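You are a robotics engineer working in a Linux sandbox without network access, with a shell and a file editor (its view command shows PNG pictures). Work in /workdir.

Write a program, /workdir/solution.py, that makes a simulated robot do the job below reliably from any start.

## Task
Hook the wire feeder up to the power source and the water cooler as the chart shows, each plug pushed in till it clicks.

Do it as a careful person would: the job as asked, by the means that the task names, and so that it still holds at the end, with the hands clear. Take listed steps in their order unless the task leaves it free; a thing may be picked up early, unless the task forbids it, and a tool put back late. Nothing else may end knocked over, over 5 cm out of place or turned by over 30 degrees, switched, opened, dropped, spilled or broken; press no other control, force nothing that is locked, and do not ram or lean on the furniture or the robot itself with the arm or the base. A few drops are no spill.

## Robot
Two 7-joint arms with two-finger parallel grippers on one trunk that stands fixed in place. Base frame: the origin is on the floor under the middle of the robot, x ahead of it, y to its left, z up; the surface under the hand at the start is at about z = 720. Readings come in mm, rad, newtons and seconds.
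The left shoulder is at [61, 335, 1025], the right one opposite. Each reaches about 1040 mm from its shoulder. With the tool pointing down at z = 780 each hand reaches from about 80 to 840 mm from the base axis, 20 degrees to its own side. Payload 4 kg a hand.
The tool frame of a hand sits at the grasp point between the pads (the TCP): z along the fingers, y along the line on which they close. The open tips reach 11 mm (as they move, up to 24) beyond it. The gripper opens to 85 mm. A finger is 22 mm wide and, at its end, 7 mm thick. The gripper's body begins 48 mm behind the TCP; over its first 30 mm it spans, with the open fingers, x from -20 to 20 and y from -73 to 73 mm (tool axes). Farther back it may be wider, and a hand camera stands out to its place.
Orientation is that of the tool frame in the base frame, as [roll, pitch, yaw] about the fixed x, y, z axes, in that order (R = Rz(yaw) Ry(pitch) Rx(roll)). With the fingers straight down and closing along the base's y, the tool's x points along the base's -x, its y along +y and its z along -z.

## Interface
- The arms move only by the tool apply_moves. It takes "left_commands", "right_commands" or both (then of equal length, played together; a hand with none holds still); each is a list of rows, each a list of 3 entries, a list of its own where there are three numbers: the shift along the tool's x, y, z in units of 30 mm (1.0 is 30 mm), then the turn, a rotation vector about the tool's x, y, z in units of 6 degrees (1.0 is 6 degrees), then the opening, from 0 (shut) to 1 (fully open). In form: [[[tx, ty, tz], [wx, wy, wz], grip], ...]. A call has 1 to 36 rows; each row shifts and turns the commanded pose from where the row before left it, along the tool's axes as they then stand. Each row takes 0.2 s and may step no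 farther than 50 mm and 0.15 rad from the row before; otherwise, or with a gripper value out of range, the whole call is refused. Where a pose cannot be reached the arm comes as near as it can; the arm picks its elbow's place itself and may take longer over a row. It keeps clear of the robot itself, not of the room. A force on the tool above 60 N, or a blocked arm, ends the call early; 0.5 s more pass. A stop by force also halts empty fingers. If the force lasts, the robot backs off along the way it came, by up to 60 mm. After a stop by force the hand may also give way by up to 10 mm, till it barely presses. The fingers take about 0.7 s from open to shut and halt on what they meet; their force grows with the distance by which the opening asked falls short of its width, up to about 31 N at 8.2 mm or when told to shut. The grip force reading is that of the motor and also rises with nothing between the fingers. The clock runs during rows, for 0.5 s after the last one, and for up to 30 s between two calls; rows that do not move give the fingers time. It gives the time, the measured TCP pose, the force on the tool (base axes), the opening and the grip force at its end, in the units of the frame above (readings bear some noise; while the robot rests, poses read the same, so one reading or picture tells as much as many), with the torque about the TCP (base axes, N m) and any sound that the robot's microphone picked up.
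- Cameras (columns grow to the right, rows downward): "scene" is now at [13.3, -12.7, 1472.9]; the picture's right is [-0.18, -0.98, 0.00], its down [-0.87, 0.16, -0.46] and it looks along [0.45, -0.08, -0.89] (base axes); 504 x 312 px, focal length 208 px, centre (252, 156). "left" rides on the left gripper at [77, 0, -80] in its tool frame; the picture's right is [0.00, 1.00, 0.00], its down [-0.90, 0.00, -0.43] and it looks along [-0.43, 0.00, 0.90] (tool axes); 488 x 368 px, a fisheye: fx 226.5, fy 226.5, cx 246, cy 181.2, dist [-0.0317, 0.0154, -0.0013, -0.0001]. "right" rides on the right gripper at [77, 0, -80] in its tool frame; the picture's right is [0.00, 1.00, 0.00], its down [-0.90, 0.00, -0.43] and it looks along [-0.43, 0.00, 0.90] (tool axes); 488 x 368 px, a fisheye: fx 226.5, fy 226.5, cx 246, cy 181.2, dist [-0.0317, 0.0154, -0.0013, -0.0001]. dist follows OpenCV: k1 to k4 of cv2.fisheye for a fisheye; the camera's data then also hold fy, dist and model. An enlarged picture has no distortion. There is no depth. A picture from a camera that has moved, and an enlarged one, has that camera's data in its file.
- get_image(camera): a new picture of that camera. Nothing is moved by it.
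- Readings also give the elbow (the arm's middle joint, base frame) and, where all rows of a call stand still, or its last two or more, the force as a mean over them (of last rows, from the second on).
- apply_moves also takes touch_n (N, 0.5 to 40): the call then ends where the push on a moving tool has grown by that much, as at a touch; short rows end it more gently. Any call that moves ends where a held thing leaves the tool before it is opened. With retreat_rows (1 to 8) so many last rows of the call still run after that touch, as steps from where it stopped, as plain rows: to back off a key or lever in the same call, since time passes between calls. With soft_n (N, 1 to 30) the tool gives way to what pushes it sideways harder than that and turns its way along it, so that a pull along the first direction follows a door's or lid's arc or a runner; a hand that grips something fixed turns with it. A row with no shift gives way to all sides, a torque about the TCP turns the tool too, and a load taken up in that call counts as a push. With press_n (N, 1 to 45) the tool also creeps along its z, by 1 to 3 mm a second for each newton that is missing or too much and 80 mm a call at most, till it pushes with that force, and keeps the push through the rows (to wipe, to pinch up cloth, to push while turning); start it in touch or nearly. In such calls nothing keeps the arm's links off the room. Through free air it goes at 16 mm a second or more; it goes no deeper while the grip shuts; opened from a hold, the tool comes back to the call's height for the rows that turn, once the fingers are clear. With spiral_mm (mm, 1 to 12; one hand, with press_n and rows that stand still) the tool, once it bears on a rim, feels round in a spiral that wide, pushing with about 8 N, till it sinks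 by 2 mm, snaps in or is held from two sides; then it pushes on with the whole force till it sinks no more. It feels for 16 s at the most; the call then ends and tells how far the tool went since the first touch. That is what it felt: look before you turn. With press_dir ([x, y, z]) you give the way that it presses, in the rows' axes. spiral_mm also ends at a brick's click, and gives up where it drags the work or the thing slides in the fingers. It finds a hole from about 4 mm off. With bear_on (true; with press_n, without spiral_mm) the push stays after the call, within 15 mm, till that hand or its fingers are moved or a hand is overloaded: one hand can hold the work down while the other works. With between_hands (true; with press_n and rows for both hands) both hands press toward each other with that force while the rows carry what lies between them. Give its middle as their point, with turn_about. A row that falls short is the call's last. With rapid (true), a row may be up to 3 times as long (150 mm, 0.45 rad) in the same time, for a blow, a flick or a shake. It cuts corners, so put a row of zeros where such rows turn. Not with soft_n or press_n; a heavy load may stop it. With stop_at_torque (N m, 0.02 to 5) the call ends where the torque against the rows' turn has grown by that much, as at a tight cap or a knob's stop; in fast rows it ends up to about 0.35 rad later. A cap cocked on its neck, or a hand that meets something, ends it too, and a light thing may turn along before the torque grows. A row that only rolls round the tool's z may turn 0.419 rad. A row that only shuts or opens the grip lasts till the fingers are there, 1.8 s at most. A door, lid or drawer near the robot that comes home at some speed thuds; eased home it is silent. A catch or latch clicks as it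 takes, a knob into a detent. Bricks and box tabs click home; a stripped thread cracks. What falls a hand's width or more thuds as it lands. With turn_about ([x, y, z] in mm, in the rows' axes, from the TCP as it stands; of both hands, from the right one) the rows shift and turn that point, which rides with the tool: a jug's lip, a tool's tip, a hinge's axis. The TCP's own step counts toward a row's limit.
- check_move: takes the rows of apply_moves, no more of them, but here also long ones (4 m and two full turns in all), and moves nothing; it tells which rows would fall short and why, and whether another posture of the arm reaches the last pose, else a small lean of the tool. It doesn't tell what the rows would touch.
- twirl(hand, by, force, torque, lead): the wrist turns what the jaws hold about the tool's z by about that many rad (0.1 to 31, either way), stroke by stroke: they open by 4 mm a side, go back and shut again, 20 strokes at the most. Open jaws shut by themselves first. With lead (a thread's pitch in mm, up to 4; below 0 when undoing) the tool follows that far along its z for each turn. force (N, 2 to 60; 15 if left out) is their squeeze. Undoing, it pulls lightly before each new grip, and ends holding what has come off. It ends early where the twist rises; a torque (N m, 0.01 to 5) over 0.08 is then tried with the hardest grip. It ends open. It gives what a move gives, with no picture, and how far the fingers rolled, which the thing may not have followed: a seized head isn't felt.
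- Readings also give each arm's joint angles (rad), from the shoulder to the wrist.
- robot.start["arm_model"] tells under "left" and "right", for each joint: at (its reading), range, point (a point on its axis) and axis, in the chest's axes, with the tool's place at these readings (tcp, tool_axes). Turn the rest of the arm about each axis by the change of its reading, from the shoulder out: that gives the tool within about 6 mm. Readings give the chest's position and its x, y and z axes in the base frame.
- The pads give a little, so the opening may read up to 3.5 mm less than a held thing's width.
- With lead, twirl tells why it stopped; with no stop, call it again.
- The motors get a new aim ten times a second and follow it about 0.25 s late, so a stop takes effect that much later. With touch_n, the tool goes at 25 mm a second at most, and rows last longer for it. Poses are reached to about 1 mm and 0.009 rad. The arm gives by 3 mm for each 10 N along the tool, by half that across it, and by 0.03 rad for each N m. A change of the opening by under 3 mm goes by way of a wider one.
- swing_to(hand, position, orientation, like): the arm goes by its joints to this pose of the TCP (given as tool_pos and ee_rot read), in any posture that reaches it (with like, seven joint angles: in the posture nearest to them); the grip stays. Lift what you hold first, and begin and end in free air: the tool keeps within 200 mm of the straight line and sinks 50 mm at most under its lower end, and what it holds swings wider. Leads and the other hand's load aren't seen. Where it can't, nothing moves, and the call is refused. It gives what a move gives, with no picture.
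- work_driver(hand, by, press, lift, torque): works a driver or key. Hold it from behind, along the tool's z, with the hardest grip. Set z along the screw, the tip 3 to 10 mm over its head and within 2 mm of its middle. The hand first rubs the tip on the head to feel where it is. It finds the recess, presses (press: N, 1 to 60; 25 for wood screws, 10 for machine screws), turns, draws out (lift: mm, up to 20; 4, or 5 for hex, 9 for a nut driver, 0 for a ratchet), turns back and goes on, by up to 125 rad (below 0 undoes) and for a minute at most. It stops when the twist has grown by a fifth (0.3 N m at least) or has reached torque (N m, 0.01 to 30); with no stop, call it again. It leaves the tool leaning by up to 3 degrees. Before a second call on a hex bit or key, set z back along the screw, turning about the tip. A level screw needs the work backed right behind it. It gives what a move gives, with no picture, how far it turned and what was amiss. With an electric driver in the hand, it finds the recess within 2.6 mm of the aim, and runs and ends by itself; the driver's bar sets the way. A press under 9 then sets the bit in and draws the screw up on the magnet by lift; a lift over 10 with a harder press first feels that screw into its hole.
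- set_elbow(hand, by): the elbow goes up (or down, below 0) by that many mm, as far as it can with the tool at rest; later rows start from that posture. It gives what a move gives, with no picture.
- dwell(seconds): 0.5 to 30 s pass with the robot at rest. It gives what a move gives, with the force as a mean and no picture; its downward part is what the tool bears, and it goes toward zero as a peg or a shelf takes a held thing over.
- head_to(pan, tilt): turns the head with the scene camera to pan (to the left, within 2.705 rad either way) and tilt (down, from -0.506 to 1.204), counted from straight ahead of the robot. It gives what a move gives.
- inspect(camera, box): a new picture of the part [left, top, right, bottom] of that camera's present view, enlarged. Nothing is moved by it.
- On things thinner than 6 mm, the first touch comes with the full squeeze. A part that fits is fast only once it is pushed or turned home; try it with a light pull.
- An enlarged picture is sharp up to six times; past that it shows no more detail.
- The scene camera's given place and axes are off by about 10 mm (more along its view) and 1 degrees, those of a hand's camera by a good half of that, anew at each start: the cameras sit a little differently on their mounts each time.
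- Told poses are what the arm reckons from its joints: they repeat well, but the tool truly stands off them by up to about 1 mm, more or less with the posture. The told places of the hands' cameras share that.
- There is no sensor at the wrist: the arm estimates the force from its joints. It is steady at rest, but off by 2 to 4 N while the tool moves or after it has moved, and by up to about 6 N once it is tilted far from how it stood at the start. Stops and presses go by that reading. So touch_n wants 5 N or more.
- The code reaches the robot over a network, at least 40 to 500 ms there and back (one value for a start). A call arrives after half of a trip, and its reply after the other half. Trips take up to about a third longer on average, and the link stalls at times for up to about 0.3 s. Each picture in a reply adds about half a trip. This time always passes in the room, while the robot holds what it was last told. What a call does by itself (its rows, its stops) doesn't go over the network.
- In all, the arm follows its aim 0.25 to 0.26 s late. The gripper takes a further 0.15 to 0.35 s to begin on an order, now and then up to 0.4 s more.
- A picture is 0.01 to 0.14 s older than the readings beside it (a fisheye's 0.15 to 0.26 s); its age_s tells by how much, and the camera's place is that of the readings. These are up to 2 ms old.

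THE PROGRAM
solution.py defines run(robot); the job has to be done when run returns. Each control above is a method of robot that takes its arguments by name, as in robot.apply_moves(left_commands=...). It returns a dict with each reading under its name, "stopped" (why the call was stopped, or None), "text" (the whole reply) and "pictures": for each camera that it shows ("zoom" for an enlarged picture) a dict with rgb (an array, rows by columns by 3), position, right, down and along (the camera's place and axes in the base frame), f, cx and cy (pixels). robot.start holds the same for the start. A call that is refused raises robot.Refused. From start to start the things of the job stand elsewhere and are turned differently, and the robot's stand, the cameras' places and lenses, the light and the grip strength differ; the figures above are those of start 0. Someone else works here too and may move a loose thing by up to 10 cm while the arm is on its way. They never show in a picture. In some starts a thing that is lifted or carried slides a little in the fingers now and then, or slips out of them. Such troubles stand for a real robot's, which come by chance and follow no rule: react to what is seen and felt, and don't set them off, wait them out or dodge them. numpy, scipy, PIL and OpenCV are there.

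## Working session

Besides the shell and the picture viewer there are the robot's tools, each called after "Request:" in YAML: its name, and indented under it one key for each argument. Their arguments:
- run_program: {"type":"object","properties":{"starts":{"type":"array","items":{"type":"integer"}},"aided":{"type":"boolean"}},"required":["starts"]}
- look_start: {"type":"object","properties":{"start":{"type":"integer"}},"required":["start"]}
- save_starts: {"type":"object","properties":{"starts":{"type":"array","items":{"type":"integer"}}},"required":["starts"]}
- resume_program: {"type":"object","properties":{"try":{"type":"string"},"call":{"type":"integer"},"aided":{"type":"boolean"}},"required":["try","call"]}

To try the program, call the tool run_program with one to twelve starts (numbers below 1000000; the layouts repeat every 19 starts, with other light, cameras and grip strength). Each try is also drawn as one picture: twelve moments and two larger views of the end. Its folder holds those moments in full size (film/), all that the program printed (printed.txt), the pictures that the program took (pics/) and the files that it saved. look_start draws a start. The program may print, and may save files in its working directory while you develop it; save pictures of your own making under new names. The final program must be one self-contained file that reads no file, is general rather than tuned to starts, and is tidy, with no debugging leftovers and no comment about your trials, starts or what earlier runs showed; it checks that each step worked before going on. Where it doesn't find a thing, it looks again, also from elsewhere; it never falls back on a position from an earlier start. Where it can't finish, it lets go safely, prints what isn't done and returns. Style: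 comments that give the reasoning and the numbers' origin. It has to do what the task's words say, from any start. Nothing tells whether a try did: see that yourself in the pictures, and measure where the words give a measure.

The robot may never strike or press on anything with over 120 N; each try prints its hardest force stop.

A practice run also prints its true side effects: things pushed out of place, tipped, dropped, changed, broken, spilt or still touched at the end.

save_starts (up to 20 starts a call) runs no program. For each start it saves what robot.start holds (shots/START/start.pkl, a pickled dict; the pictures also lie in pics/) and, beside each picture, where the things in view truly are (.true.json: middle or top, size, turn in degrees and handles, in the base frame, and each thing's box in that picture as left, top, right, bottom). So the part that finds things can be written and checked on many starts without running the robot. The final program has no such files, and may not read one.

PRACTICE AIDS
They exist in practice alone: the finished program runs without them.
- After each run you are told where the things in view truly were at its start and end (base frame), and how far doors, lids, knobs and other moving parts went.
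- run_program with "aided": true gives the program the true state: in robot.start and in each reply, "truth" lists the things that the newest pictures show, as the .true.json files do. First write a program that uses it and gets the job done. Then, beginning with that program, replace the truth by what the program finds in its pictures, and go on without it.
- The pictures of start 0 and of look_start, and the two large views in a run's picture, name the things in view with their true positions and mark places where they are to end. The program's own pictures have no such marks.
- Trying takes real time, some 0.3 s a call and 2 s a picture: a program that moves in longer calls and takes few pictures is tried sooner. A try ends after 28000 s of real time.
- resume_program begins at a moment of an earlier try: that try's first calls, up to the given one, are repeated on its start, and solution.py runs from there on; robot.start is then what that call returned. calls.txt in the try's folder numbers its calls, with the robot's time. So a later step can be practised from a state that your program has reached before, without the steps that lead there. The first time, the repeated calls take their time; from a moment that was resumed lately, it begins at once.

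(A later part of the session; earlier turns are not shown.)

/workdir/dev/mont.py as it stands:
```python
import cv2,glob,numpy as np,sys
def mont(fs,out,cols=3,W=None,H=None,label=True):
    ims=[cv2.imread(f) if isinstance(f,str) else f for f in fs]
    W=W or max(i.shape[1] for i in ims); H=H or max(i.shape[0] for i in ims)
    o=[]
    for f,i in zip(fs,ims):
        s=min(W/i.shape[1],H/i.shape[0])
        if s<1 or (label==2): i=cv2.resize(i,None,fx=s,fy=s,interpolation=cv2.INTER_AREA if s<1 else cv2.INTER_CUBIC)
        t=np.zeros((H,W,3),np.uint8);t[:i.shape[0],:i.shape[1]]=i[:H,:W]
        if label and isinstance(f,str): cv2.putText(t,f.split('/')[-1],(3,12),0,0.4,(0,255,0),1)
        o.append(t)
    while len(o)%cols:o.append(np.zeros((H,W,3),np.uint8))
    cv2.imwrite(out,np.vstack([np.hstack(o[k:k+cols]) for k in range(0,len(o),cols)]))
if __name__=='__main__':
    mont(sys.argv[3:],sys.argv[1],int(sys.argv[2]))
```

```bash
cd /workdir; cat src/80_act.py src/90_job.py; cat dev/show.sh dev/build.py dev/vw.py
```

```text
# ---------------------------------------------------------------------------------------------
# Handling a plug
# ---------------------------------------------------------------------------------------------
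class Hold:
    """A plug in the fingers, kept in the tool's frame."""

    def __init__(self, arm, plug):
        self.arm, self.colour = arm, plug.colour
        # Shutting the fingers has centred it and laid it along the pads.
        self.middle = (plug.middle - arm.pos) @ arm.frame * [1, 0, 1]
        axis = unit(plug.axis @ arm.frame * [1, 0, 1])
        self.frame = np.c_[axis, [0, 1, 0], np.cross(axis, [0, 1, 0])]

    @property
    def plug(self):
        return Plug(self.colour, self.arm.pos + self.arm.frame @ self.middle, self.arm.frame @ self.frame)

    def before(self, machine, distance):
        """The tool's pose with the plug in line with its socket and the pin's tip this far from the panel."""
        middle = machine.socket(self.colour) - machine.frame[:, 0] * (distance + HALF_BODY + PIN_LENGTH)
        tool = machine.frame @ self.frame.T
        return middle - tool @ self.middle, tool

    def in_view(self, machine):
        """As before, at the distance from which the camera sees the plug's front against the bare
        panel, below the ring of its own colour."""
        back, _, up = (CAMERA_IN_TOOL - self.middle) @ self.frame * [-1, 1, 1] + [HALF_BODY, 0, -11]
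        return self.before(machine, np.clip(28 * back / max(up, 1) - PIN_LENGTH, 20, 80))

    def depth_in(self, machine):
        return (self.plug.tip - machine.socket(self.colour)) @ machine.frame[:, 0]

    def measure(self):
        """See how it really sits; gives how far its tip is from where it was thought to be."""
        if self.arm.width < 2 * self.plug.radius - 3.5:
            raise Trouble(f'the {self.colour} plug is no longer in the fingers')
        before = self.plug
        seen = fit_held(self.arm.look(before.place(corners([0, 0, 0], [48, 24, 16]))), before)
        dbg('   held', self.colour, seen.score, (seen.middle - before.middle) @ before.frame, np.degrees(seen.rise - before.rise), dbg_err(seen))  #DBG
        if seen.score < 0.4:                     # nothing better is known; the socket will be felt for
            return 0.0
        self.middle, self.frame = (seen.middle - self.arm.pos) @ self.arm.frame, self.arm.frame.T @ seen.frame
        return np.linalg.norm(seen.tip - before.tip)


def short_of(grasp, distance):
    """The hand comes and goes along its fingers, so that it needs no more room than at the grasp."""
    return grasp.pos - distance * grasp.frame[:, 2], grasp.frame


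def hover_over(arm, grasp):
    """90 mm short of a grasp the tips clear the plugs that are in, and the camera looks past them."""
    arm.grip = grasp.opening / 85.0
    arm.travel(arm.raised(110), short_of(grasp, 90), step=35)


def close_on(arm, grasp, width, opening=0.0):
    """Go down over a thing, feeling for what may be in the way, and shut the fingers on it."""
    arm.grip = grasp.opening / 85.0
    arm.travel(short_of(grasp, 85), short_of(grasp, 70), step=12)
    arm.move(short_of(grasp, 12), short_of(grasp, 0), step=4, touch_n=8)
    missing = (grasp.pos - arm.pos) @ grasp.frame[:, 2]
    if missing > 3:
        raise Trouble(f'the fingers met something {missing:.0f} mm short of the grip')
    arm.set_opening(opening)
    if not width - 3.5 < arm.width < width + 3.5:          # the pads give; the corners stand 2 mm proud
        raise Trouble(f'the fingers shut to {arm.width:.0f} mm instead of {width:.0f}')


def take(bench, plug, choice):
    """Grip the plug, after a closer look: somebody may have moved it since the bench was searched."""
    arm = bench.arm
    grasps = bench.grasps(plug)
    if not grasps:
        raise Trouble(f"there's no room to grip the {plug.colour} plug")
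    hover_over(arm, grasps[0])
    close = arm.look(corners(plug.middle, [50, 50, 20]))
    # The close picture alone decides where it is; the others only add its height and slope.
    seen = fit_plug([close], fit_loose(bench.views + [close], plug), [6, 6, 0.2, 0.01, 0.2])
    filled = colour_at([close], plug.colour, seen.place(level_grid(np.arange(-17, 18, 2), np.arange(-5, 6, 2), 0))).mean()
    dbg('   close', plug.colour, seen.score, filled, seen.middle, np.degrees([seen.yaw, seen.rise]), dbg_err(seen))  #DBG
    grasps = bench.grasps(plug, seen)
    if seen.score < 0.3 or filled < 0.6 or not grasps:
        raise Trouble(f"the {plug.colour} plug isn't where it was seen")
    grasp = grasps[min(choice, len(grasps) - 1)]
    dbg('   grasp', grasp.pos, np.degrees(arm.angles(grasp.frame)), grasp.opening, grasp.cost, len(grasps))  #DBG
    close_on(arm, grasp, 2 * plug.radius)
    return Hold(arm, seen)


def carry(bench, hold, machine):
    """Lift the plug and bring it before its socket: low, unless it has to pass over another lead."""
    arm, plug, socket = hold.arm, hold.plug, machine.socket(hold.colour)
    goal, frame = hold.in_view(machine)
    way = np.linspace(plug.middle, goal + frame @ hold.middle, 30)[:, :2]
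    height = socket[2]
    for things in bench.obstacles(hold.colour)[0]:
        passed = things[cKDTree(way).query(things[:, :2])[0] < 45]
        height = np.max(passed[:, 2] + passed[:, 3] + 20, initial=height)
    # It comes back from the panel before it turns, as the pin would swing into it.
    back = np.array([min(0.0, socket[0] - 60 - plug.middle[0]), 0, 0])
    start = arm.aim_pos - 15 * arm.aim_frame[:, 2]
    lifted = np.array([*(start + back)[:2], arm.aim_pos[2] + height - plug.middle[2]])
    # A lead weighs little, so 12 N means that it is caught on something.
    arm.travel((start, arm.aim_frame), (lifted, arm.aim_frame), (goal + (height - socket[2]) * UP, frame),
               (goal, frame), step=10, touch_n=12)


def line_up(hold, machine):
    """Set the plug in line with the socket, once a measurement agrees with how it was thought to sit."""
    arm = hold.arm
    for _ in range(4):
        change = hold.measure()
        pos, frame = hold.before(machine, -PIN_LENGTH)
        if room_to_machines(pos + hand_points(arm.width + 10) @ frame.T, arm.machines) < 0:
            raise Trouble(f'the {hold.colour} plug sits too badly in the fingers')
        if change < 3.0:
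            arm.travel(hold.before(machine, 12), hold.before(machine, 5), step=6)
            return
        arm.travel(hold.in_view(machine), step=6)
    raise Trouble(f'the {hold.colour} plug keeps sliding in the fingers')


def push_home(hold, machine):
    """The catch takes about 12 N; from about 28 N on the plug slides in the fingers."""
    for force in (18, 23):
        if hold.arm.heard_click and hold.depth_in(machine) > PIN_LENGTH - 2.5:
            break
        hold.arm.press(machine.frame[:, 0], force)


def insert(hold, machine):
    """Feel the pin into the socket, and push it till it clicks."""
    arm = hold.arm
    for _ in range(3):
        line_up(hold, machine)
        arm.heard_click = False
        arm.move(hold.before(machine, -8), step=1.5, touch_n=7)
        dbg('   depth', hold.depth_in(machine))  #DBG
        if hold.depth_in(machine) < 4:           # on the rim
            arm.press(machine.frame[:, 0], 18, spiral_mm=5)
        if hold.depth_in(machine) > 4:
            push_home(hold, machine)
        dbg('   depth', hold.depth_in(machine), arm.heard_click)  #DBG
        if arm.heard_click:
            return
        arm.travel((arm.pos - machine.frame[:, 0] * (hold.depth_in(machine) + 8), arm.frame), hold.in_view(machine), step=4)
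    raise Trouble(f"the {hold.colour} plug didn't click in at the {machine.name}")


def let_go(arm):
    """Open just enough to free what is held, and draw back along the fingers."""
    if arm.holding:
        arm.set_opening(arm.width + 9)
    arm.aim_here()
    distance = max(0.0, BENCH_Z + 130 - arm.pos[2]) / -arm.frame[2, 2]
    arm.move((arm.pos - distance * arm.frame[:, 2], arm.frame), step=12)


def put_down(arm):
    """After trouble: lay what is still held on the open bench, and let go."""
    if arm.holding and arm.pos[2] > BENCH_Z + 45:
        clear = np.array([min(arm.pos[0], arm.machines['wire feeder'].middle[0] - 110), *arm.pos[1:]])
        arm.aim_here()
        if not arm.move((clear, arm.frame), step=5, touch_n=10):
            arm.move(([*clear[:2], BENCH_Z + 29], arm.frame), step=4, touch_n=6)
    let_go(arm)


def gap_at(arm, machine, colour):
    """How far the plug's body stands off the panel, seen from above; None if no plug is there."""
    home = seated_plug(machine, colour)
    arm.travel(arm.raised(130), (home.place([-5, 0, 80]), tool_frame(machine.yaw)))
    view = arm.look(corners(home.middle - 12 * home.axis, [42, 35, 15]))
    best = max((fit_plug([view], home.changed(np.array([-out, 0, 0, 0, 0])), [6, 2, 0.2, 0.005, 0.03], 'seated')
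                for out in (0, 8)), key=lambda plug: plug.score)
    gap = (home.middle - best.middle) @ home.axis
    dbg('   gap', machine.name, colour, gap, best.score, dbg_err(best))  #DBG
    return gap if best.score > 0.45 else None


def pull_clear(bench, colour, end):
    """Draw the end of a lead whose plug can't be gripped, or seen, into the open by its cable."""
    arm, points = bench.arm, bench.cables[colour]
    options = []
    for point in points[np.argsort(np.linalg.norm(points - end, axis=1))][:150:6]:
        near = points[np.linalg.norm(points - point, axis=1) < 13]
        if len(near) >= 7:
            direction = np.linalg.svd(near - near.mean(0))[2][0]
            grasps = plan_grasps(arm, near.mean(0), wrapped(2 * np.arctan2(direction[1], direction[0])) / 2, 0.0,
                                 CABLE_RADIUS, *bench.obstacles(colour))
            options += [(grasp.cost + np.linalg.norm(point - end) / 8, grasp) for grasp in grasps[:1]]
    if not options:
        raise Trouble(f'neither the {colour} plug nor its cable can be gripped')
    grasp = min(options, key=lambda option: option[0])[1]
    dbg('   cable grasp', grasp.pos, np.degrees(arm.angles(grasp.frame)), grasp.opening, grasp.cost)  #DBG
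    hover_over(arm, grasp)
    close_on(arm, grasp, 2 * CABLE_RADIUS, opening=2.0)
    # Toward the open bench before this lead's sockets, more gently than would pull a plug out.
    open_bench = np.mean([arm.machines[name].socket(colour) for name in LEADS[colour].machines], axis=0) - [230, 0, 0]
    pull = (open_bench - grasp.pos) * [1, 0.5, 0]
    pull *= min(1.0, 90 / np.linalg.norm(pull))
    yaw, rise, roll = arm.angles(grasp.frame)
    arm.move((grasp.pos + 4 * UP, grasp.frame), (grasp.pos + pull + 4 * UP, tool_frame(yaw / 2, rise, roll)),
             step=4, touch_n=7)
    let_go(arm)


# ---------------------------------------------------------------------------------------------
# The job
# ---------------------------------------------------------------------------------------------
GAP_LIMIT = 1.8          # the catch acts in the last 4 mm, and the gap is measured to about 0.5 mm


class Job:
    def __init__(self, robot):
        self.robot = robot
        self.arms = [Arm(robot, 'left'), Arm(robot, 'right')]
        self.sockets = [(name, colour) for colour, lead in LEADS.items() for name in lead.machines]
        self.clicked = set()
        self.setbacks = dict.fromkeys(LEADS, 0)

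    def open_sockets(self, arm):
        return [s for s in self.sockets if s[1] in arm.colours and s not in self.clicked]

    def connect(self, bench, plug, machine):
        arm = bench.arm
        dbg('connect', plug.colour, machine.name)  #DBG
        hold = take(bench, plug, self.setbacks[plug.colour] % 3)
        if plug in bench.half_in.values():
            arm.heard_click = False
            push_home(hold, machine)
        else:
            carry(bench, hold, machine)
            insert(hold, machine)
        let_go(arm)
        gap = gap_at(arm, machine, plug.colour)
        if gap is None or gap > GAP_LIMIT:
            raise Trouble(f"the {plug.colour} plug isn't seen home in the {machine.name}")
        self.clicked.add((machine.name, plug.colour))
        self.setbacks[plug.colour] = 0

    def choose(self, bench, patient, looked_again):
        """The best next thing to do, as a lead and an action; None if the other arm has to go first."""
        arm = bench.arm
        for (name, colour), plug in bench.half_in.items():
            if colour in arm.colours:
                return colour, lambda: self.connect(bench, plug, arm.machines[name])
        own = [plug for plug in bench.loose if plug.colour in arm.colours]
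        # A plug that is out of reach or out of sight is fetched first, while its lead still lies free.
        for plug in own:
            if not bench.grasps(plug) or self.setbacks[plug.colour] % 4 == 3:
                self.setbacks[plug.colour] += 1
                return plug.colour, lambda: pull_clear(bench, plug.colour, plug.place([-HALF_BODY - BOOT_LENGTH, 0, 0]))
        for colour in arm.colours:
            seen = [plug.middle for plug in own if plug.colour == colour]
            if len(seen) < len(bench.open_machines(colour)):
                if not looked_again:
                    raise Trouble(f"a {colour} plug isn't seen")
                seen += [things[0, :3] for (_, c), things in bench.seated.items() if c == colour]
                cable = bench.cables[colour]
                if len(cable) and self.setbacks[colour] % 4 < 2:
                    # The lost end is the part of the cable farthest from the known end.
                    end = cable[np.argmax(np.linalg.norm(cable - (seen or [cable.mean(0)])[0], axis=1))]
                    self.setbacks[colour] += 1
                    return colour, lambda: pull_clear(bench, colour, end)
        if not own:
            raise Trouble(f'no loose plug is seen on the {arm.side}')

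        on_top = {colour: bench.lying_on(colour) for colour in {plug.colour for plug in own}}
        covered = {plug: bench.would_cover(plug) for plug in own}
        begun = {colour for _, colour in self.clicked}
        # A lead that is begun is finished; an upper lead goes before the one under it; a plug goes
        # before another covers it; the short leads go before the long ones round them; and the
        # feeder's end goes first, as the other end then swings outward, away from its neighbours.
        plug = min(own, key=lambda p: (p.colour not in begun, len(on_top[p.colour]), len(covered[p]),
                                       arm.colours.index(p.colour), bench.machine_for(p) is not bench.feeder))
        dbg('   choose', [(p.colour, bench.machine_for(p).name[:5], on_top[p.colour], covered[p]) for p in own])  #DBG
        if patient and (on_top[plug.colour] | covered[plug]) - set(arm.colours):
            return None
        return plug.colour, lambda: self.connect(bench, plug, bench.machine_for(plug))

    def work(self, arm, patient):
        """Fill this arm's sockets; after a setback it searches from other places."""
        in_a_row = 0
        for _ in range(12):
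            if not self.open_sockets(arm) or in_a_row == 4:
                return
            colour = None
            try:
                bench = search_bench(arm, LOOKOUTS[in_a_row % len(LOOKOUTS)], self.clicked)
                choice = self.choose(bench, patient, looked_again=in_a_row > 0)
                if choice is None:
                    dbg('yield')  #DBG
                    return
                colour, action = choice
                action()
                in_a_row = 0
            except Trouble as trouble:
                print(f'Trying again: {trouble}.')
                dbg('TROUBLE', trouble)  #DBG
                put_down(arm)
                in_a_row += 1
                if colour:
                    self.setbacks[colour] += 1

    def check(self, arm):
        """Look at this arm's plugs once more, as the work since may have pulled on their leads."""
        for name, colour in sorted((s for s in self.clicked if s[1] in arm.colours),
                                   key=lambda s: arm.outward * arm.machines[s[0]].socket(s[1])[1]):
            gap = gap_at(arm, arm.machines[name], colour)
            if gap is None or gap > GAP_LIMIT:
                self.clicked.remove((name, colour))

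    def do(self):
        for arm in self.arms:
            arm.take_posture()
            arm.park()
        rough = spot_machines(self.robot)
        for round_ in range(4):
            for arm in self.arms:
                if self.open_sockets(arm):
                    if not arm.machines:
                        survey(arm, rough)
                    self.work(arm, patient=round_ == 0)
                    arm.park()
            if len(self.clicked) == len(self.sockets):
                for arm in self.arms[::-1]:
                    self.check(arm)
                    arm.park()
                if len(self.clicked) == len(self.sockets):
                    return


def run(robot):
    job = Job(robot)
    job.do()
    missing = [f'{colour} at the {name}' for name, colour in job.sockets if (name, colour) not in job.clicked]
    print('Not plugged in: ' + ', '.join(missing) + '.' if missing else 'All eight plugs are clicked in.')
#!/bin/bash
# show.sh RUN : the log without moves, views and detections
grep -v "      mv\|      view\|   found" runs/$1/log.txt | cut -c1-${2:-150}
"""build.py [final] [extra files] : joins src/*.py into solution.py (and dev/sol.py for offline use)"""
import glob,sys,re
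args=sys.argv[1:]; final='final' in args; extra=[a for a in args if a!='final']
fs=sorted(glob.glob('/workdir/src/[1-9]*.py'))
txt=''.join(open(f).read() for f in fs+extra)
if final:
    txt=''.join(l for l in txt.splitlines(True) if '#DBG' not in l).rstrip()+'\n'
else:
    txt=open('/workdir/src/05_dbg.py').read()+txt
    open('/workdir/dev/sol.py','w').write(txt)
open('/workdir/solution.py','w').write(txt)
compile(txt,'solution.py','exec')
"""vw.py RUN cols size nums... : montage of logged views, with true plugs if t given"""
from ut import *
V=load_views(sys.argv[1]);cols=int(sys.argv[2]);S=int(sys.argv[3]);ims=[]
for n in sys.argv[4:]:
    v=V[int(n.rstrip('tm'))]
    if n.endswith('m'):
        m=colour_maps(v);im=sum(m[c][...,None]*np.array(k) for c,k in dict(yellow=(0,255,255),red=(0,0,255),blue=(255,80,0),black=(150,150,150)).items())
        im[...,1]+=60*hidden_by_hand(v);ims.append(np.clip(im,0,255).astype(np.uint8))
    else: ims.append(draw(v,[p for c in LEADS for p in true_plugs(v,c)] if n.endswith('t') else []))
H=int(max(i.shape[0]*min(1,S/max(i.shape[:2])) for i in ims))+1
mont(ims,'v/a.png',cols,S,H)
```

```bash
cd /workdir; cat dev/ut.py; for r in 012_start15 012_start3; do echo == $r; tail -20 runs/$r/log.txt | cut -c1-200; done
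```

```text
import sys,pickle,time
sys.path.insert(0,'/workdir/dev')
from sol import *
from mont import mont
def load_views(run):
    out={}
    with open(f'/workdir/runs/{run}/views.pkl','rb') as f:
        while True:
            try:d=pickle.load(f)
            except EOFError:break
            pic=d['pic'];pic['rgb']=cv2.imdecode(np.frombuffer(pic['png'],np.uint8),1)[:,:,::-1]
            v=View(pic,d.get('mount'));v.d=d;v.num=d['num']
            if 'side' in d:
                v.tool_pos,v.tool_frame,v.opening=d['pos'],d['frame'],d['width'];v.side=d['side']
                v.machines={k:Machine(k,*m) for k,m in d['machines'].items()}
            out[d['num']]=v
    return out
def true_plugs(v,colour):
    o=[]
    for t in v.d['truth']:
        if t['name'].startswith(colour):
            fr=turned(np.radians(t['yaw']+90),np.radians(t['tilt']-90))
            o.append(Plug(colour,np.array(t['centre'])-1.0*fr[:,0],fr))
    return o
def draw(v,plugs,scale=1,im=None,col=(0,255,0)):
    if im is None: im=cv2.resize(np.clip(v.rgb,0,255).astype(np.uint8)[:,:,::-1],None,fx=scale,fy=scale,interpolation=cv2.INTER_CUBIC).copy()
    for p in plugs:
        for P in (prism(p.radius/np.cos(np.pi/8),-HALF_BODY,HALF_BODY,8),prism(LEADS[p.colour].pin_radius,HALF_BODY,HALF_BODY+PIN_LENGTH,16)):
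            uv=v.project(p.place(P))*scale-0.5
            cv2.polylines(im,[cv2.convexHull((uv*8).astype(np.int32))],True,col,1,cv2.LINE_AA,3)
    if hasattr(v,'num'):cv2.putText(im,str(v.num),(3,14),0,0.5,(255,255,0),1)
    return im
def err(p,T):
    t=min(T,key=lambda t:np.linalg.norm(t.middle-p.middle))
    return np.r_[(p.middle-t.middle)@t.frame,np.degrees(wrapped(p.yaw-t.yaw)),np.degrees(p.rise-t.rise)]
== 012_start15
      mv 198s l [534.1 344.9 786.9] [-0.   4.7  0.3] F [-3.4 -0.7  0.6] w 22.1 {'touch_n': 7}  
   depth 5.71
      mv 200s l [543.1 345.2 786.3] [-0.   3.8  0.4] F [-17.    0.5   5.8] w 22.1 {'press_n': 18, 'press_dir': [-0.9957314723598648, -0.0002538972195759515, 0.09229718570063822]}  heard: snap
   depth 14.44 True
      mv 202s l [543.2 345.2 786.4] [-0.   3.8  0.4] F [-0.6  0.8 -0.3] w 31.3   
      mv 204s l [545.9 345.6 850. ] [-0.   4.9 -0.1] F [ 1.6  0.9 -1.6] w 31.3   
      mv 205s l [546.2 345.7 849.7] [-0.1  1.5 -0.2] F [-0.7  1.4 -0.1] w 31.3   
      mv 206s l [539.1 346.8 849.9] [-0.4 -0.2 -0.2] F [ 0.4  0.4 -0.9] w 31.3   
      view 36
   gap power source black -0.26 0.86 ERR [ 0.3  1.9 -0.  -0.   0. ]
      mv 208s l [381.1 431.  990.9] [-0.1 -0.1  0. ] F [-0.1  1.7 -1.2] w 31.3   
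      mv 211s r [ 489.8 -292.4  881.3] [0.1 0.2 0.2] F [-0.5  0.1 -1.2] w 85.1   
      view 37
      mv 213s r [488.7 -53.  881.8] [-0. -0.  0.] F [-0.8 -0.9 -0.9] w 85.1   
      mv 214s r [490.7 -54.4 880.2] [0.1 0.1 0.3] F [-0.6 -0.2  0.2] w 85.1   
      view 38
      mv 215s r [510.  -54.9 920.2] [0.1 0.1 0.3] F [-0.9 -1.5 -0.9] w 85.1   
      view 39
      mv 217s r [460.9 -53.8 859.7] [0.1 0.1 0.2] F [-0.9  0.4 -0.7] w 85.1   
      view 40
== 012_start3
      mv 199s l [685.4 345.5 786.6] [-0.4  5.3 -0.2] F [-2.  -1.5  2. ] w 22.3 {'touch_n': 7}  
   depth 6.9
      mv 202s l [693.1 345.5 786.2] [-0.3  4.2 -0.1] F [-17.7  -2.4   6.6] w 22.0 {'press_n': 18, 'press_dir': [-0.9958721995937948, 0.00468533960770122, 0.09064551654095966]}  heard: snap
   depth 14.27 True
      mv 204s l [693.1 345.5 786.3] [-0.2  4.2  0. ] F [ 0.4 -3.   1.6] w 31.3   
      mv 206s l [695.9 345.  849. ] [-0.2  5.2  0. ] F [-0.2 -4.1  0.4] w 31.3   
      mv 207s l [695.3 347.1 848.6] [-0.2  1.2 -0.1] F [ 0.  -3.  -0.2] w 31.3   
      mv 208s l [688.3 347.3 849.9] [-0.2 -0.1  0. ] F [ 0.  -2.2 -0.4] w 31.3   
      view 37
   gap power source black 0.07 0.86 ERR [-0.8  2.5 -0.3 -0.1  0. ]
      mv 211s l [379.5 429.4 989.8] [-0.1  0.2  0. ] F [ 2.3 -1.1 -0.3] w 31.3   
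      mv 214s r [ 631.3 -315.1  880.5] [-0.2  0.1 -0.1] F [-0.6 -1.3 -0.9] w 85.3   
      view 38
      mv 217s r [632.1 -80.  880.3] [-0.3  0.1 -0.1] F [-1.  -0.7  0.3] w 85.3   
      mv 218s r [629.3 -76.4 879.8] [ 0.2  0.1 -0.1] F [-0.9  0.6  0.4] w 85.3   
      view 39
      mv 219s r [650.1 -76.9 919.5] [ 0.2  0.1 -0.1] F [-0.2  0.2  0.3] w 85.3   
      view 40
      mv 221s r [599.7 -77.3 859.7] [ 0.2  0.2 -0.1] F [1.3 0.2 0.3] w 85.3   
      view 41
```

```bash
cd /workdir; python3 dev/vw.py 012_start15 2 488 37 38 39 40; cp v/a.png v/b.png; python3 dev/vw.py 012_start3 2 488 38 39 40 41
```

```text
(no output)
```

View /workdir/v/b.png

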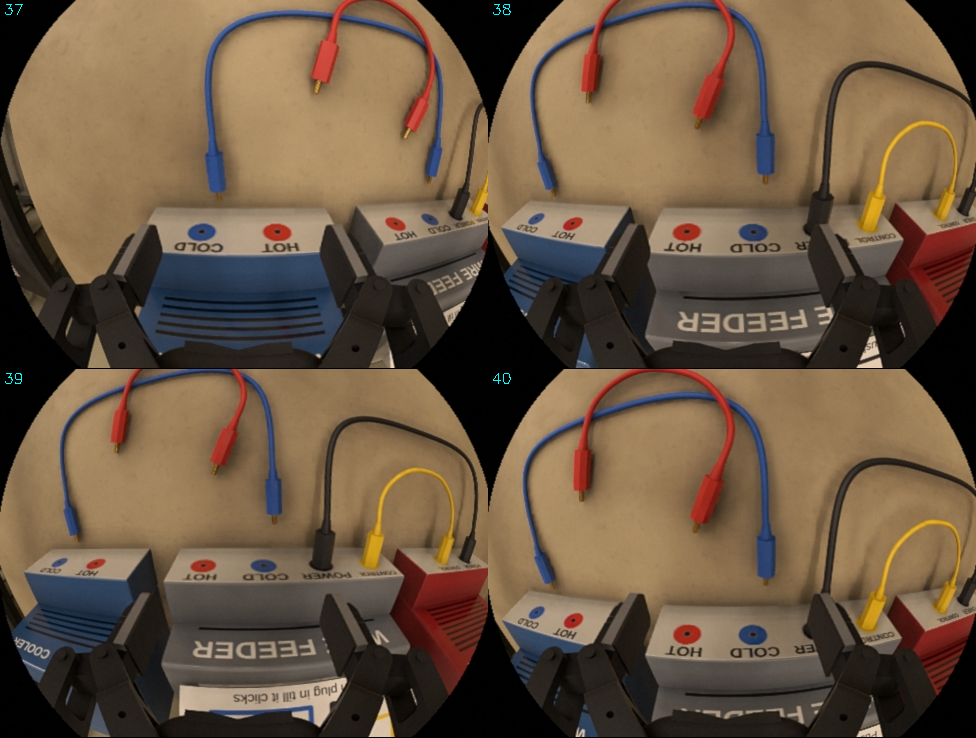

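View /workdir/v/a.png

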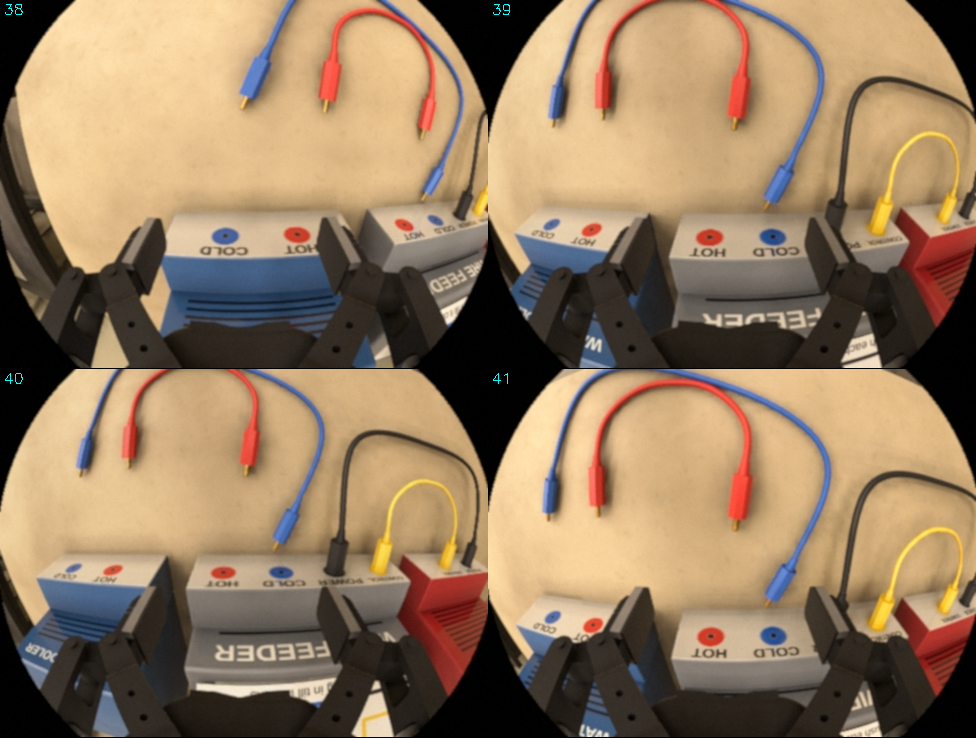

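```bash
cd /workdir; for r in 012_start14 012_start12; do echo == $r; grep -v "   found" runs/$r/log.txt | awk '/^      view/{v=$2;next} /^      mv/{next} {print v": "$0}' | grep -v "depth\|held\|close\|grasp" | cut -c1-220; done; cat dev/t_bench.py
```

```text
== 012_start14
: swung left [-1.35  0.23 -1.36  1.68 -2.91 -1.42 -0.04] 13.7 None
: swung right [-1.35  0.22 -1.35  1.68 -2.92 -1.41 -0.03] 30.1 None
12: survey left [-1.35  1.78  8.17  0.01  0.   -0.  ] 32 [(array([615.57, 353.93, 770.05]), -0.08679695347452554), (array([615.41,  54.12, 770.05]), -0.044345660080111614)]
15: bench left []
15:    lying on yellow {'red': 0, 'black': 0, 'blue': 0}
15:    lying on black {'red': 0, 'yellow': 3, 'blue': 1}
15:    choose [('yellow', 'power', set(), set()), ('yellow', 'wire ', set(), set()), ('black', 'wire ', set(), set()), ('black', 'power', set(), set())]
15: connect yellow wire feeder
18:    gap wire feeder yellow 0.22 0.89 ERR [ 0.3 -0.6 -1.  -0.1  1. ]
21: bench left [('wire feeder', 'yellow')]
21:    lying on yellow {'red': 0, 'black': 13, 'blue': 0}
21:    lying on black {'red': 0, 'yellow': 13, 'blue': 0}
21:    choose [('yellow', 'power', {'black'}, set()), ('black', 'wire ', {'yellow'}, set()), ('black', 'power', {'yellow'}, set())]
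21: connect yellow power source
24:    gap power source yellow 0.28 0.9 ERR [ 0.2 -1.2  0.1 -0.7 -0. ]
27: bench left [('power source', 'yellow'), ('wire feeder', 'yellow')]
27: TROUBLE a black plug isn't seen
30: bench left [('power source', 'yellow'), ('wire feeder', 'yellow')]
33: bench left [('power source', 'yellow'), ('wire feeder', 'yellow')]
36: bench left [('power source', 'yellow'), ('wire feeder', 'yellow')]
36:    lying on black {'red': 0, 'blue': 1}
36:    choose [('black', 'power', set(), set()), ('black', 'wire ', set(), set())]
36: connect black wire feeder
39:    gap wire feeder black 0.24 0.86 ERR [ 0.2 -0.6  0.   0.1  0. ]
42: bench left [('power source', 'yellow'), ('wire feeder', 'black'), ('wire feeder', 'yellow')]
42:    lying on black {'red': 0, 'blue': 0}
42:    choose [('black', 'power', set(), set())]
42: connect black power source
45:    gap power source black 0.31 0.86 ERR [ 0.3 -0.3  0.   0.3  0. ]
56: survey right [ 3.13 -0.8  -8.09 -0.    0.    0.01] 39 [(array([614.67,  52.66, 769.56]), -0.02812585764411951), (array([ 614.58, -247.59,  769.56]), -0.022845146796026203)]
59: bench right [('power source', 'black'), ('power source', 'yellow'), ('wire feeder', 'black'), ('wire feeder', 'yellow')]
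59:    lying on red {'yellow': 0, 'blue': 0}
59:    lying on blue {'red': 0, 'yellow': 0}
59:    choose [('red', 'water', set(), set()), ('red', 'wire ', set(), set()), ('blue', 'wire ', set(), set()), ('blue', 'water', set(), {'red'})]
59: connect red wire feeder
62:    gap wire feeder red 0.03 0.91 ERR [-1.4 -2.1 -0.5 -0.1  0. ]
65: bench right [('power source', 'black'), ('power source', 'yellow'), ('wire feeder', 'black'), ('wire feeder', 'red'), ('wire feeder', 'yellow')]
65:    lying on red {'blue': 0}
65:    lying on blue {'red': 0}
65:    choose [('red', 'water', set(), set()), ('blue', 'wire ', set(), set()), ('blue', 'water', set(), {'red'})]
65: connect red water cooler
68:    gap water cooler red 0.17 0.91 ERR [-0.6 -2.2 -0.4 -0.2 -0. ]
71: bench right [('power source', 'black'), ('power source', 'yellow'), ('water cooler', 'red'), ('wire feeder', 'black'), ('wire feeder', 'red'), ('wire feeder', 'yellow')]
71:    lying on blue {'yellow': 0}
71:    choose [('blue', 'wire ', set(), set()), ('blue', 'water', set(), set())]
71: connect blue wire feeder
74:    gap wire feeder blue 0.24 0.91 ERR [-0.6 -2.1 -0.5 -0.1  0. ]
77: bench right [('power source', 'black'), ('power source', 'yellow'), ('water cooler', 'red'), ('wire feeder', 'black'), ('wire feeder', 'blue'), ('wire feeder', 'red'), ('wire feeder', 'yellow')]
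77:    lying on blue {'yellow': 0}
77:    choose [('blue', 'water', set(), set())]
77: connect blue water cooler
80:    gap water cooler blue 0.73 0.91 ERR [-1.2 -2.4 -0.5  0.1 -1. ]
81:    gap wire feeder blue -0.06 0.91 ERR [-0.3 -2.4 -0.5 -0.2 -1. ]
82:    gap wire feeder red 0.3 0.91 ERR [-0.7 -2.  -0.5 -0.1  0. ]
83:    gap water cooler red -1.08 0.91 ERR [ 0.7 -2.2 -0.4 -0.2 -0. ]
84:    gap water cooler blue 0.75 0.91 ERR [-1.2 -1.8 -0.5  0.1 -1. ]
85:    gap wire feeder black 0.18 0.86 ERR [ 0.3 -0.1  0.   0.4 -1. ]
86:    gap wire feeder yellow 0.22 0.88 ERR [ 0.3 -0.7  0.  -0.1  1. ]
87:    gap power source yellow 0.08 0.88 ERR [ 0.4 -1.3  0.1 -0.4 -1. ]
88:    gap power source black 0.41 0.86 ERR [ 0.2 -0.7  0.   0.3  0. ]
== 012_start12
: swung left [-1.34  0.23 -1.35  1.68 -2.92 -1.42 -0.04] 13.3 None
: swung right [-1.34  0.23 -1.35  1.68 -2.92 -1.42 -0.04] 36.9 None
12: survey left [-1.64 -4.88  8.34  0.   -0.   -0.01] 34 [(array([714.65, 355.53, 770.06]), 0.1674223385024832), (array([715.25,  55.53, 770.06]), 0.1322540111599457)]
15: bench left []
15:    lying on yellow {'red': 0, 'blue': 0, 'black': 0}
15:    lying on black {'red': 0, 'yellow': 7, 'blue': 1}
15:    choose [('yellow', 'power', set(), set()), ('yellow', 'wire ', set(), set()), ('black', 'wire ', {'yellow'}, {'yellow', 'blue'}), ('black', 'power', {'yellow'}, set())]
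15: connect yellow wire feeder
18:    gap wire feeder yellow 0.33 0.91 ERR [-0.3  0.3  0.   0.3  0. ]
21: bench left [('wire feeder', 'yellow')]
21:    lying on yellow {'red': 0, 'blue': 0, 'black': 0}
21:    lying on black {'red': 0, 'yellow': 0, 'blue': 0}
21:    choose [('yellow', 'power', set(), set()), ('black', 'power', set(), set()), ('black', 'wire ', set(), {'blue'})]
21: connect yellow power source
24:    gap power source yellow -0.02 0.91 ERR [-0.2  1.   0.1  0.5 -0. ]
27: bench left [('power source', 'yellow'), ('wire feeder', 'yellow')]
27:    lying on black {'red': 0, 'blue': 0}
27:    choose [('black', 'power', set(), set()), ('black', 'wire ', set(), {'blue'})]
27: connect black power source
30:    gap power source black -0.11 0.86 ERR [-0.4  0.8  0.   0.3  0. ]
33: bench left [('power source', 'black'), ('power source', 'yellow'), ('wire feeder', 'yellow')]
33:    lying on black {'red': 0, 'blue': 0}
33:    choose [('black', 'wire ', set(), {'blue'})]
33: yield
42: survey right [ 0.35  2.96 -2.97  0.01 -0.01  0.  ] 32 [(array([713.03,  56.09, 770.24]), -0.06554053511755745), (array([ 712.93, -243.91,  770.24]), 0.04588386944811657)]
45: bench right [('power source', 'black'), ('power source', 'yellow'), ('wire feeder', 'yellow')]
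45:    lying on red {'blue': 0, 'black': 0}
45:    lying on blue {'red': 0, 'black': 8}
45:    choose [('red', 'wire ', set(), set()), ('red', 'water', set(), set()), ('blue', 'wire ', {'black'}, {'red'}), ('blue', 'water', {'black'}, set())]
45: connect red wire feeder
48:    gap wire feeder red -0.2 0.91 ERR [-1.9  1.4  0.2 -0.3  0. ]
51: bench right [('power source', 'black'), ('power source', 'yellow'), ('wire feeder', 'red'), ('wire feeder', 'yellow')]
51:    lying on red {'blue': 0, 'black': 0}
51:    lying on blue {'red': 0, 'black': 8}
51:    choose [('red', 'water', set(), set()), ('blue', 'water', {'black'}, set()), ('blue', 'wire ', {'black'}, set())]
51: connect red water cooler
54:    gap water cooler red -0.0 0.91 ERR [-2.1  1.   0.3 -0.  -0. ]
57: bench right [('power source', 'black'), ('power source', 'yellow'), ('water cooler', 'red'), ('wire feeder', 'red'), ('wire feeder', 'yellow')]
57:    lying on blue {'black': 3}
57:    choose [('blue', 'wire ', set(), set()), ('blue', 'water', set(), set())]
57: connect blue wire feeder
60:    gap wire feeder blue 0.36 0.91 ERR [-2.4  1.8  0.2 -0.3  0. ]
63: bench right [('power source', 'black'), ('power source', 'yellow'), ('water cooler', 'red'), ('wire feeder', 'blue'), ('wire feeder', 'red'), ('wire feeder', 'yellow')]
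63:    lying on blue {'black': 10}
63:    choose [('blue', 'water', {'black'}, set())]
63: yield
66: bench left [('power source', 'black'), ('power source', 'yellow'), ('water cooler', 'red'), ('wire feeder', 'blue'), ('wire feeder', 'red'), ('wire feeder', 'yellow')]
66:    lying on black {}
66:    choose [('black', 'wire ', set(), set())]
66: connect black wire feeder
69:    gap wire feeder black -0.13 0.8 ERR [ 0.3  0.4  0.1 -0.2 -0. ]
72: bench right [('power source', 'black'), ('power source', 'yellow'), ('water cooler', 'red'), ('wire feeder', 'black'), ('wire feeder', 'blue'), ('wire feeder', 'red'), ('wire feeder', 'yellow')]
72:    lying on blue {}
72:    choose [('blue', 'water', set(), set())]
72: connect blue water cooler
75:    gap water cooler blue 0.07 0.91 ERR [-3.1  1.3  0.2  0.2 -1. ]
76:    gap wire feeder blue -0.21 0.91 ERR [-1.8  2.2  0.2 -0.3 -1. ]
77:    gap wire feeder red -0.02 0.91 ERR [-2.1  1.1  0.2 -0.3  0. ]
78:    gap water cooler red -0.37 0.91 ERR [-1.7  0.9  0.3  0.  -0. ]
79:    gap water cooler blue 0.09 0.91 ERR [-3.1  1.1  0.2  0.2 -1. ]
80:    gap wire feeder black -0.31 0.8 ERR [ 0.5  0.7  0.1 -0.2 -0. ]
81:    gap wire feeder yellow -0.2 0.91 ERR [0.2 0.6 0.  0.3 0. ]
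82:    gap power source yellow -0.21 0.89 ERR [-0.   0.9  0.1  0.4 -0. ]
83:    gap power source black -0.02 0.86 ERR [-0.4  0.9  0.   0.2 -1. ]
"""t_bench.py RUN:n,n,n ... : the bench analysis on logged views"""
from ut import *
import sol
sol.dbg=lambda *a:print(*[round(float(x),2) if isinstance(x,float) else x for x in a]) if '-v' in sys.argv or 'lying' in a[0] else None
class A: pass
ims=[]
for a in sys.argv[1:]:
    if a[0]=='-':continue
    run,ns,*cl=a.split(':');V=load_views(run);vs=[V[int(n)] for n in ns.split(',')]
    arm=A();arm.side=vs[0].side;arm.outward=1 if arm.side=='left' else -1;arm.machines=vs[0].machines;arm.yaw_range=(-1.6,1.9)
    arm.colours=[c for c,l in LEADS.items() if l.hand==arm.side]
    sol._TRUTH['plugs']=[t for v in vs for t in v.d['truth']]
    names=dict(p='power source',f='wire feeder',c='water cooler');cols=dict(y='yellow',k='black',r='red',b='blue')
    clicked={(names[x[0]],cols[x[1]]) for x in (cl[0].split(',') if cl else [])}
    t=time.time();b=Bench(arm,vs,clicked);print(a,'t%.1f'%(time.time()-t))
    for p in b.loose:
        if p.colour in arm.colours:
            g=b.grasps(p);print('  ',p.colour,p.middle.round(),round(np.degrees(p.yaw)),b.machine_for(p).name,g and round(g[0].cost,1),b.would_cover(p))
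    for c in arm.colours:b.lying_on(c)
    v=vs[len(vs)//2];im=draw(v,b.loose+list(b.half_in.values()),2)
    for c,P in list(b.cables.items())+[('s',x[:,:3]) for x in b.seated.values()]:
        for u in v.project(P)*2:cv2.circle(im,tuple(u.astype(int)),1,(255,0,255) if c=='s' else (255,255,255),-1)
    ims.append(im[:460,100:-100])
mont(ims,'v/a.png',2)
```

```bash
cd /workdir; python3 dev/vw.py 012_start14 3 488 13 14 15 19 20 21 25 26 27 34 35 36; ls runs/012_start14
```

```text
calls.txt
film
film.png
log.txt
pics
printed.txt
solution.py
views.pkl
```

View /workdir/v/a.png

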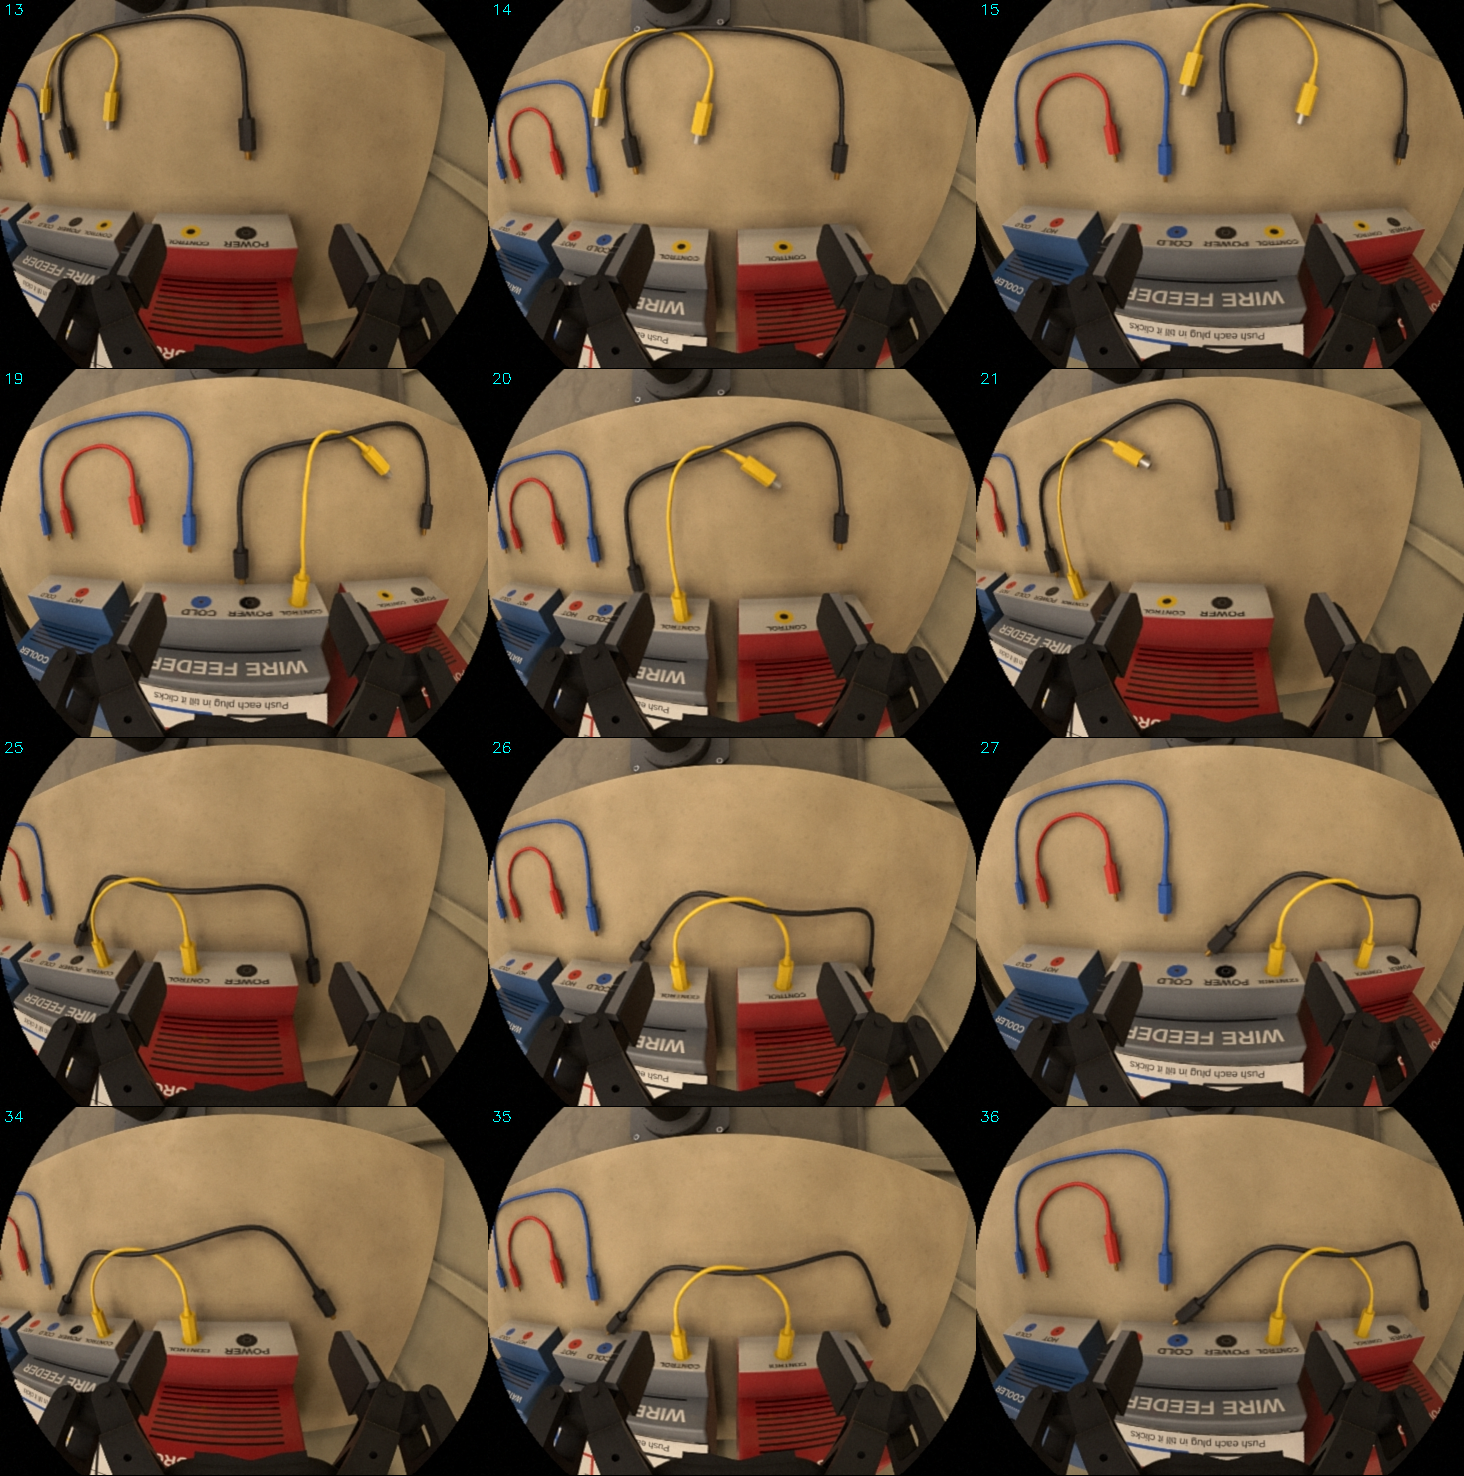

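View /workdir/runs/012_start14/film.png

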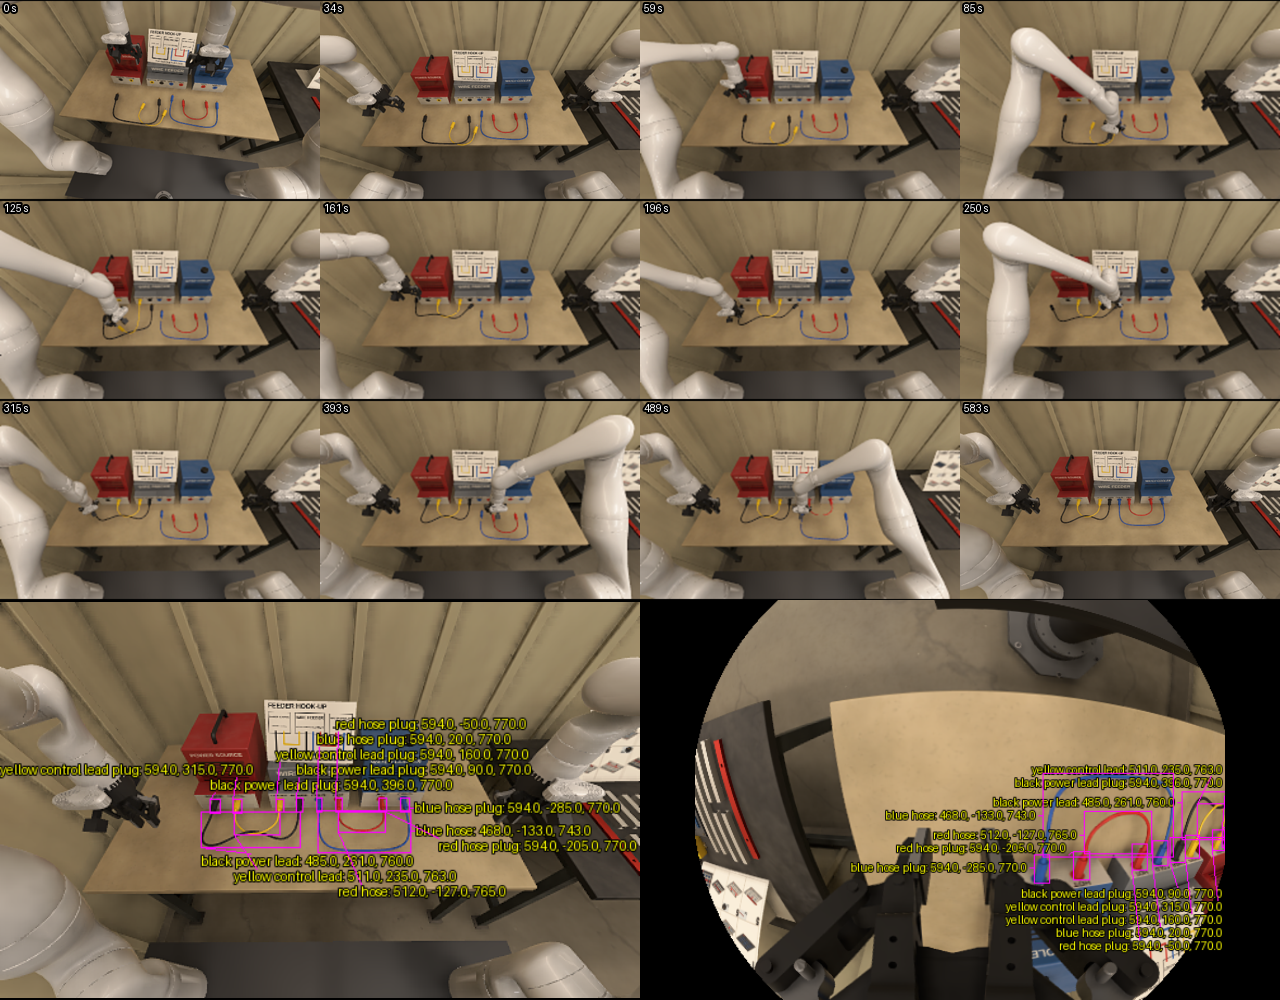

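```bash
cd /workdir; cat dev/layouts.py; ls shots | tr '\n' ' '; ls runs | tr '\n' ' '; ls shots/0 shots/0/pics
```

```text
import json,numpy as np
for s in range(19):
    T={}
    for c in ('scene','left','right'):
        for t in json.load(open(f'/workdir/shots/{s}/pics/000_{c}.true.json'))['things']:
            T[(t['name'],tuple(np.round(t.get('centre',t.get('top')))))]=t
    ch=[t for t in T.values() if 'chart' in t['name']]
    c=ch[0].get('centre',ch[0].get('top')) if ch else None
    print(s,c,' '.join(f"{t['name'][:3]}({t['centre'][0]:.0f},{t['centre'][1]:.0f};{(t['yaw']+90+180)%360-180:.0f})" for t in sorted(T.values(),key=lambda t:-t.get('centre',[0,0])[1]) if 'plug' in t['name']))
0 1 10 11 12 13 14 15 16 17 18 2 3 4 5 6 7 8 9 002_start16 003_start16 004_start16 005_start16 006_start16 007_start7 007_start8 008_start20 008_start22 008_start25 008_start31 008_start33 008_start34 009_start18 009_start33 010_start16 011_start14 011_start6 011_start7 011_start8 012_start12 012_start14 012_start15 012_start3 shots/0:
pics
start.pkl

shots/0/pics:
000_left.json
000_left.png
000_left.true.json
000_right.json
000_right.png
000_right.true.json
000_scene.json
000_scene.png
000_scene.true.json
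```

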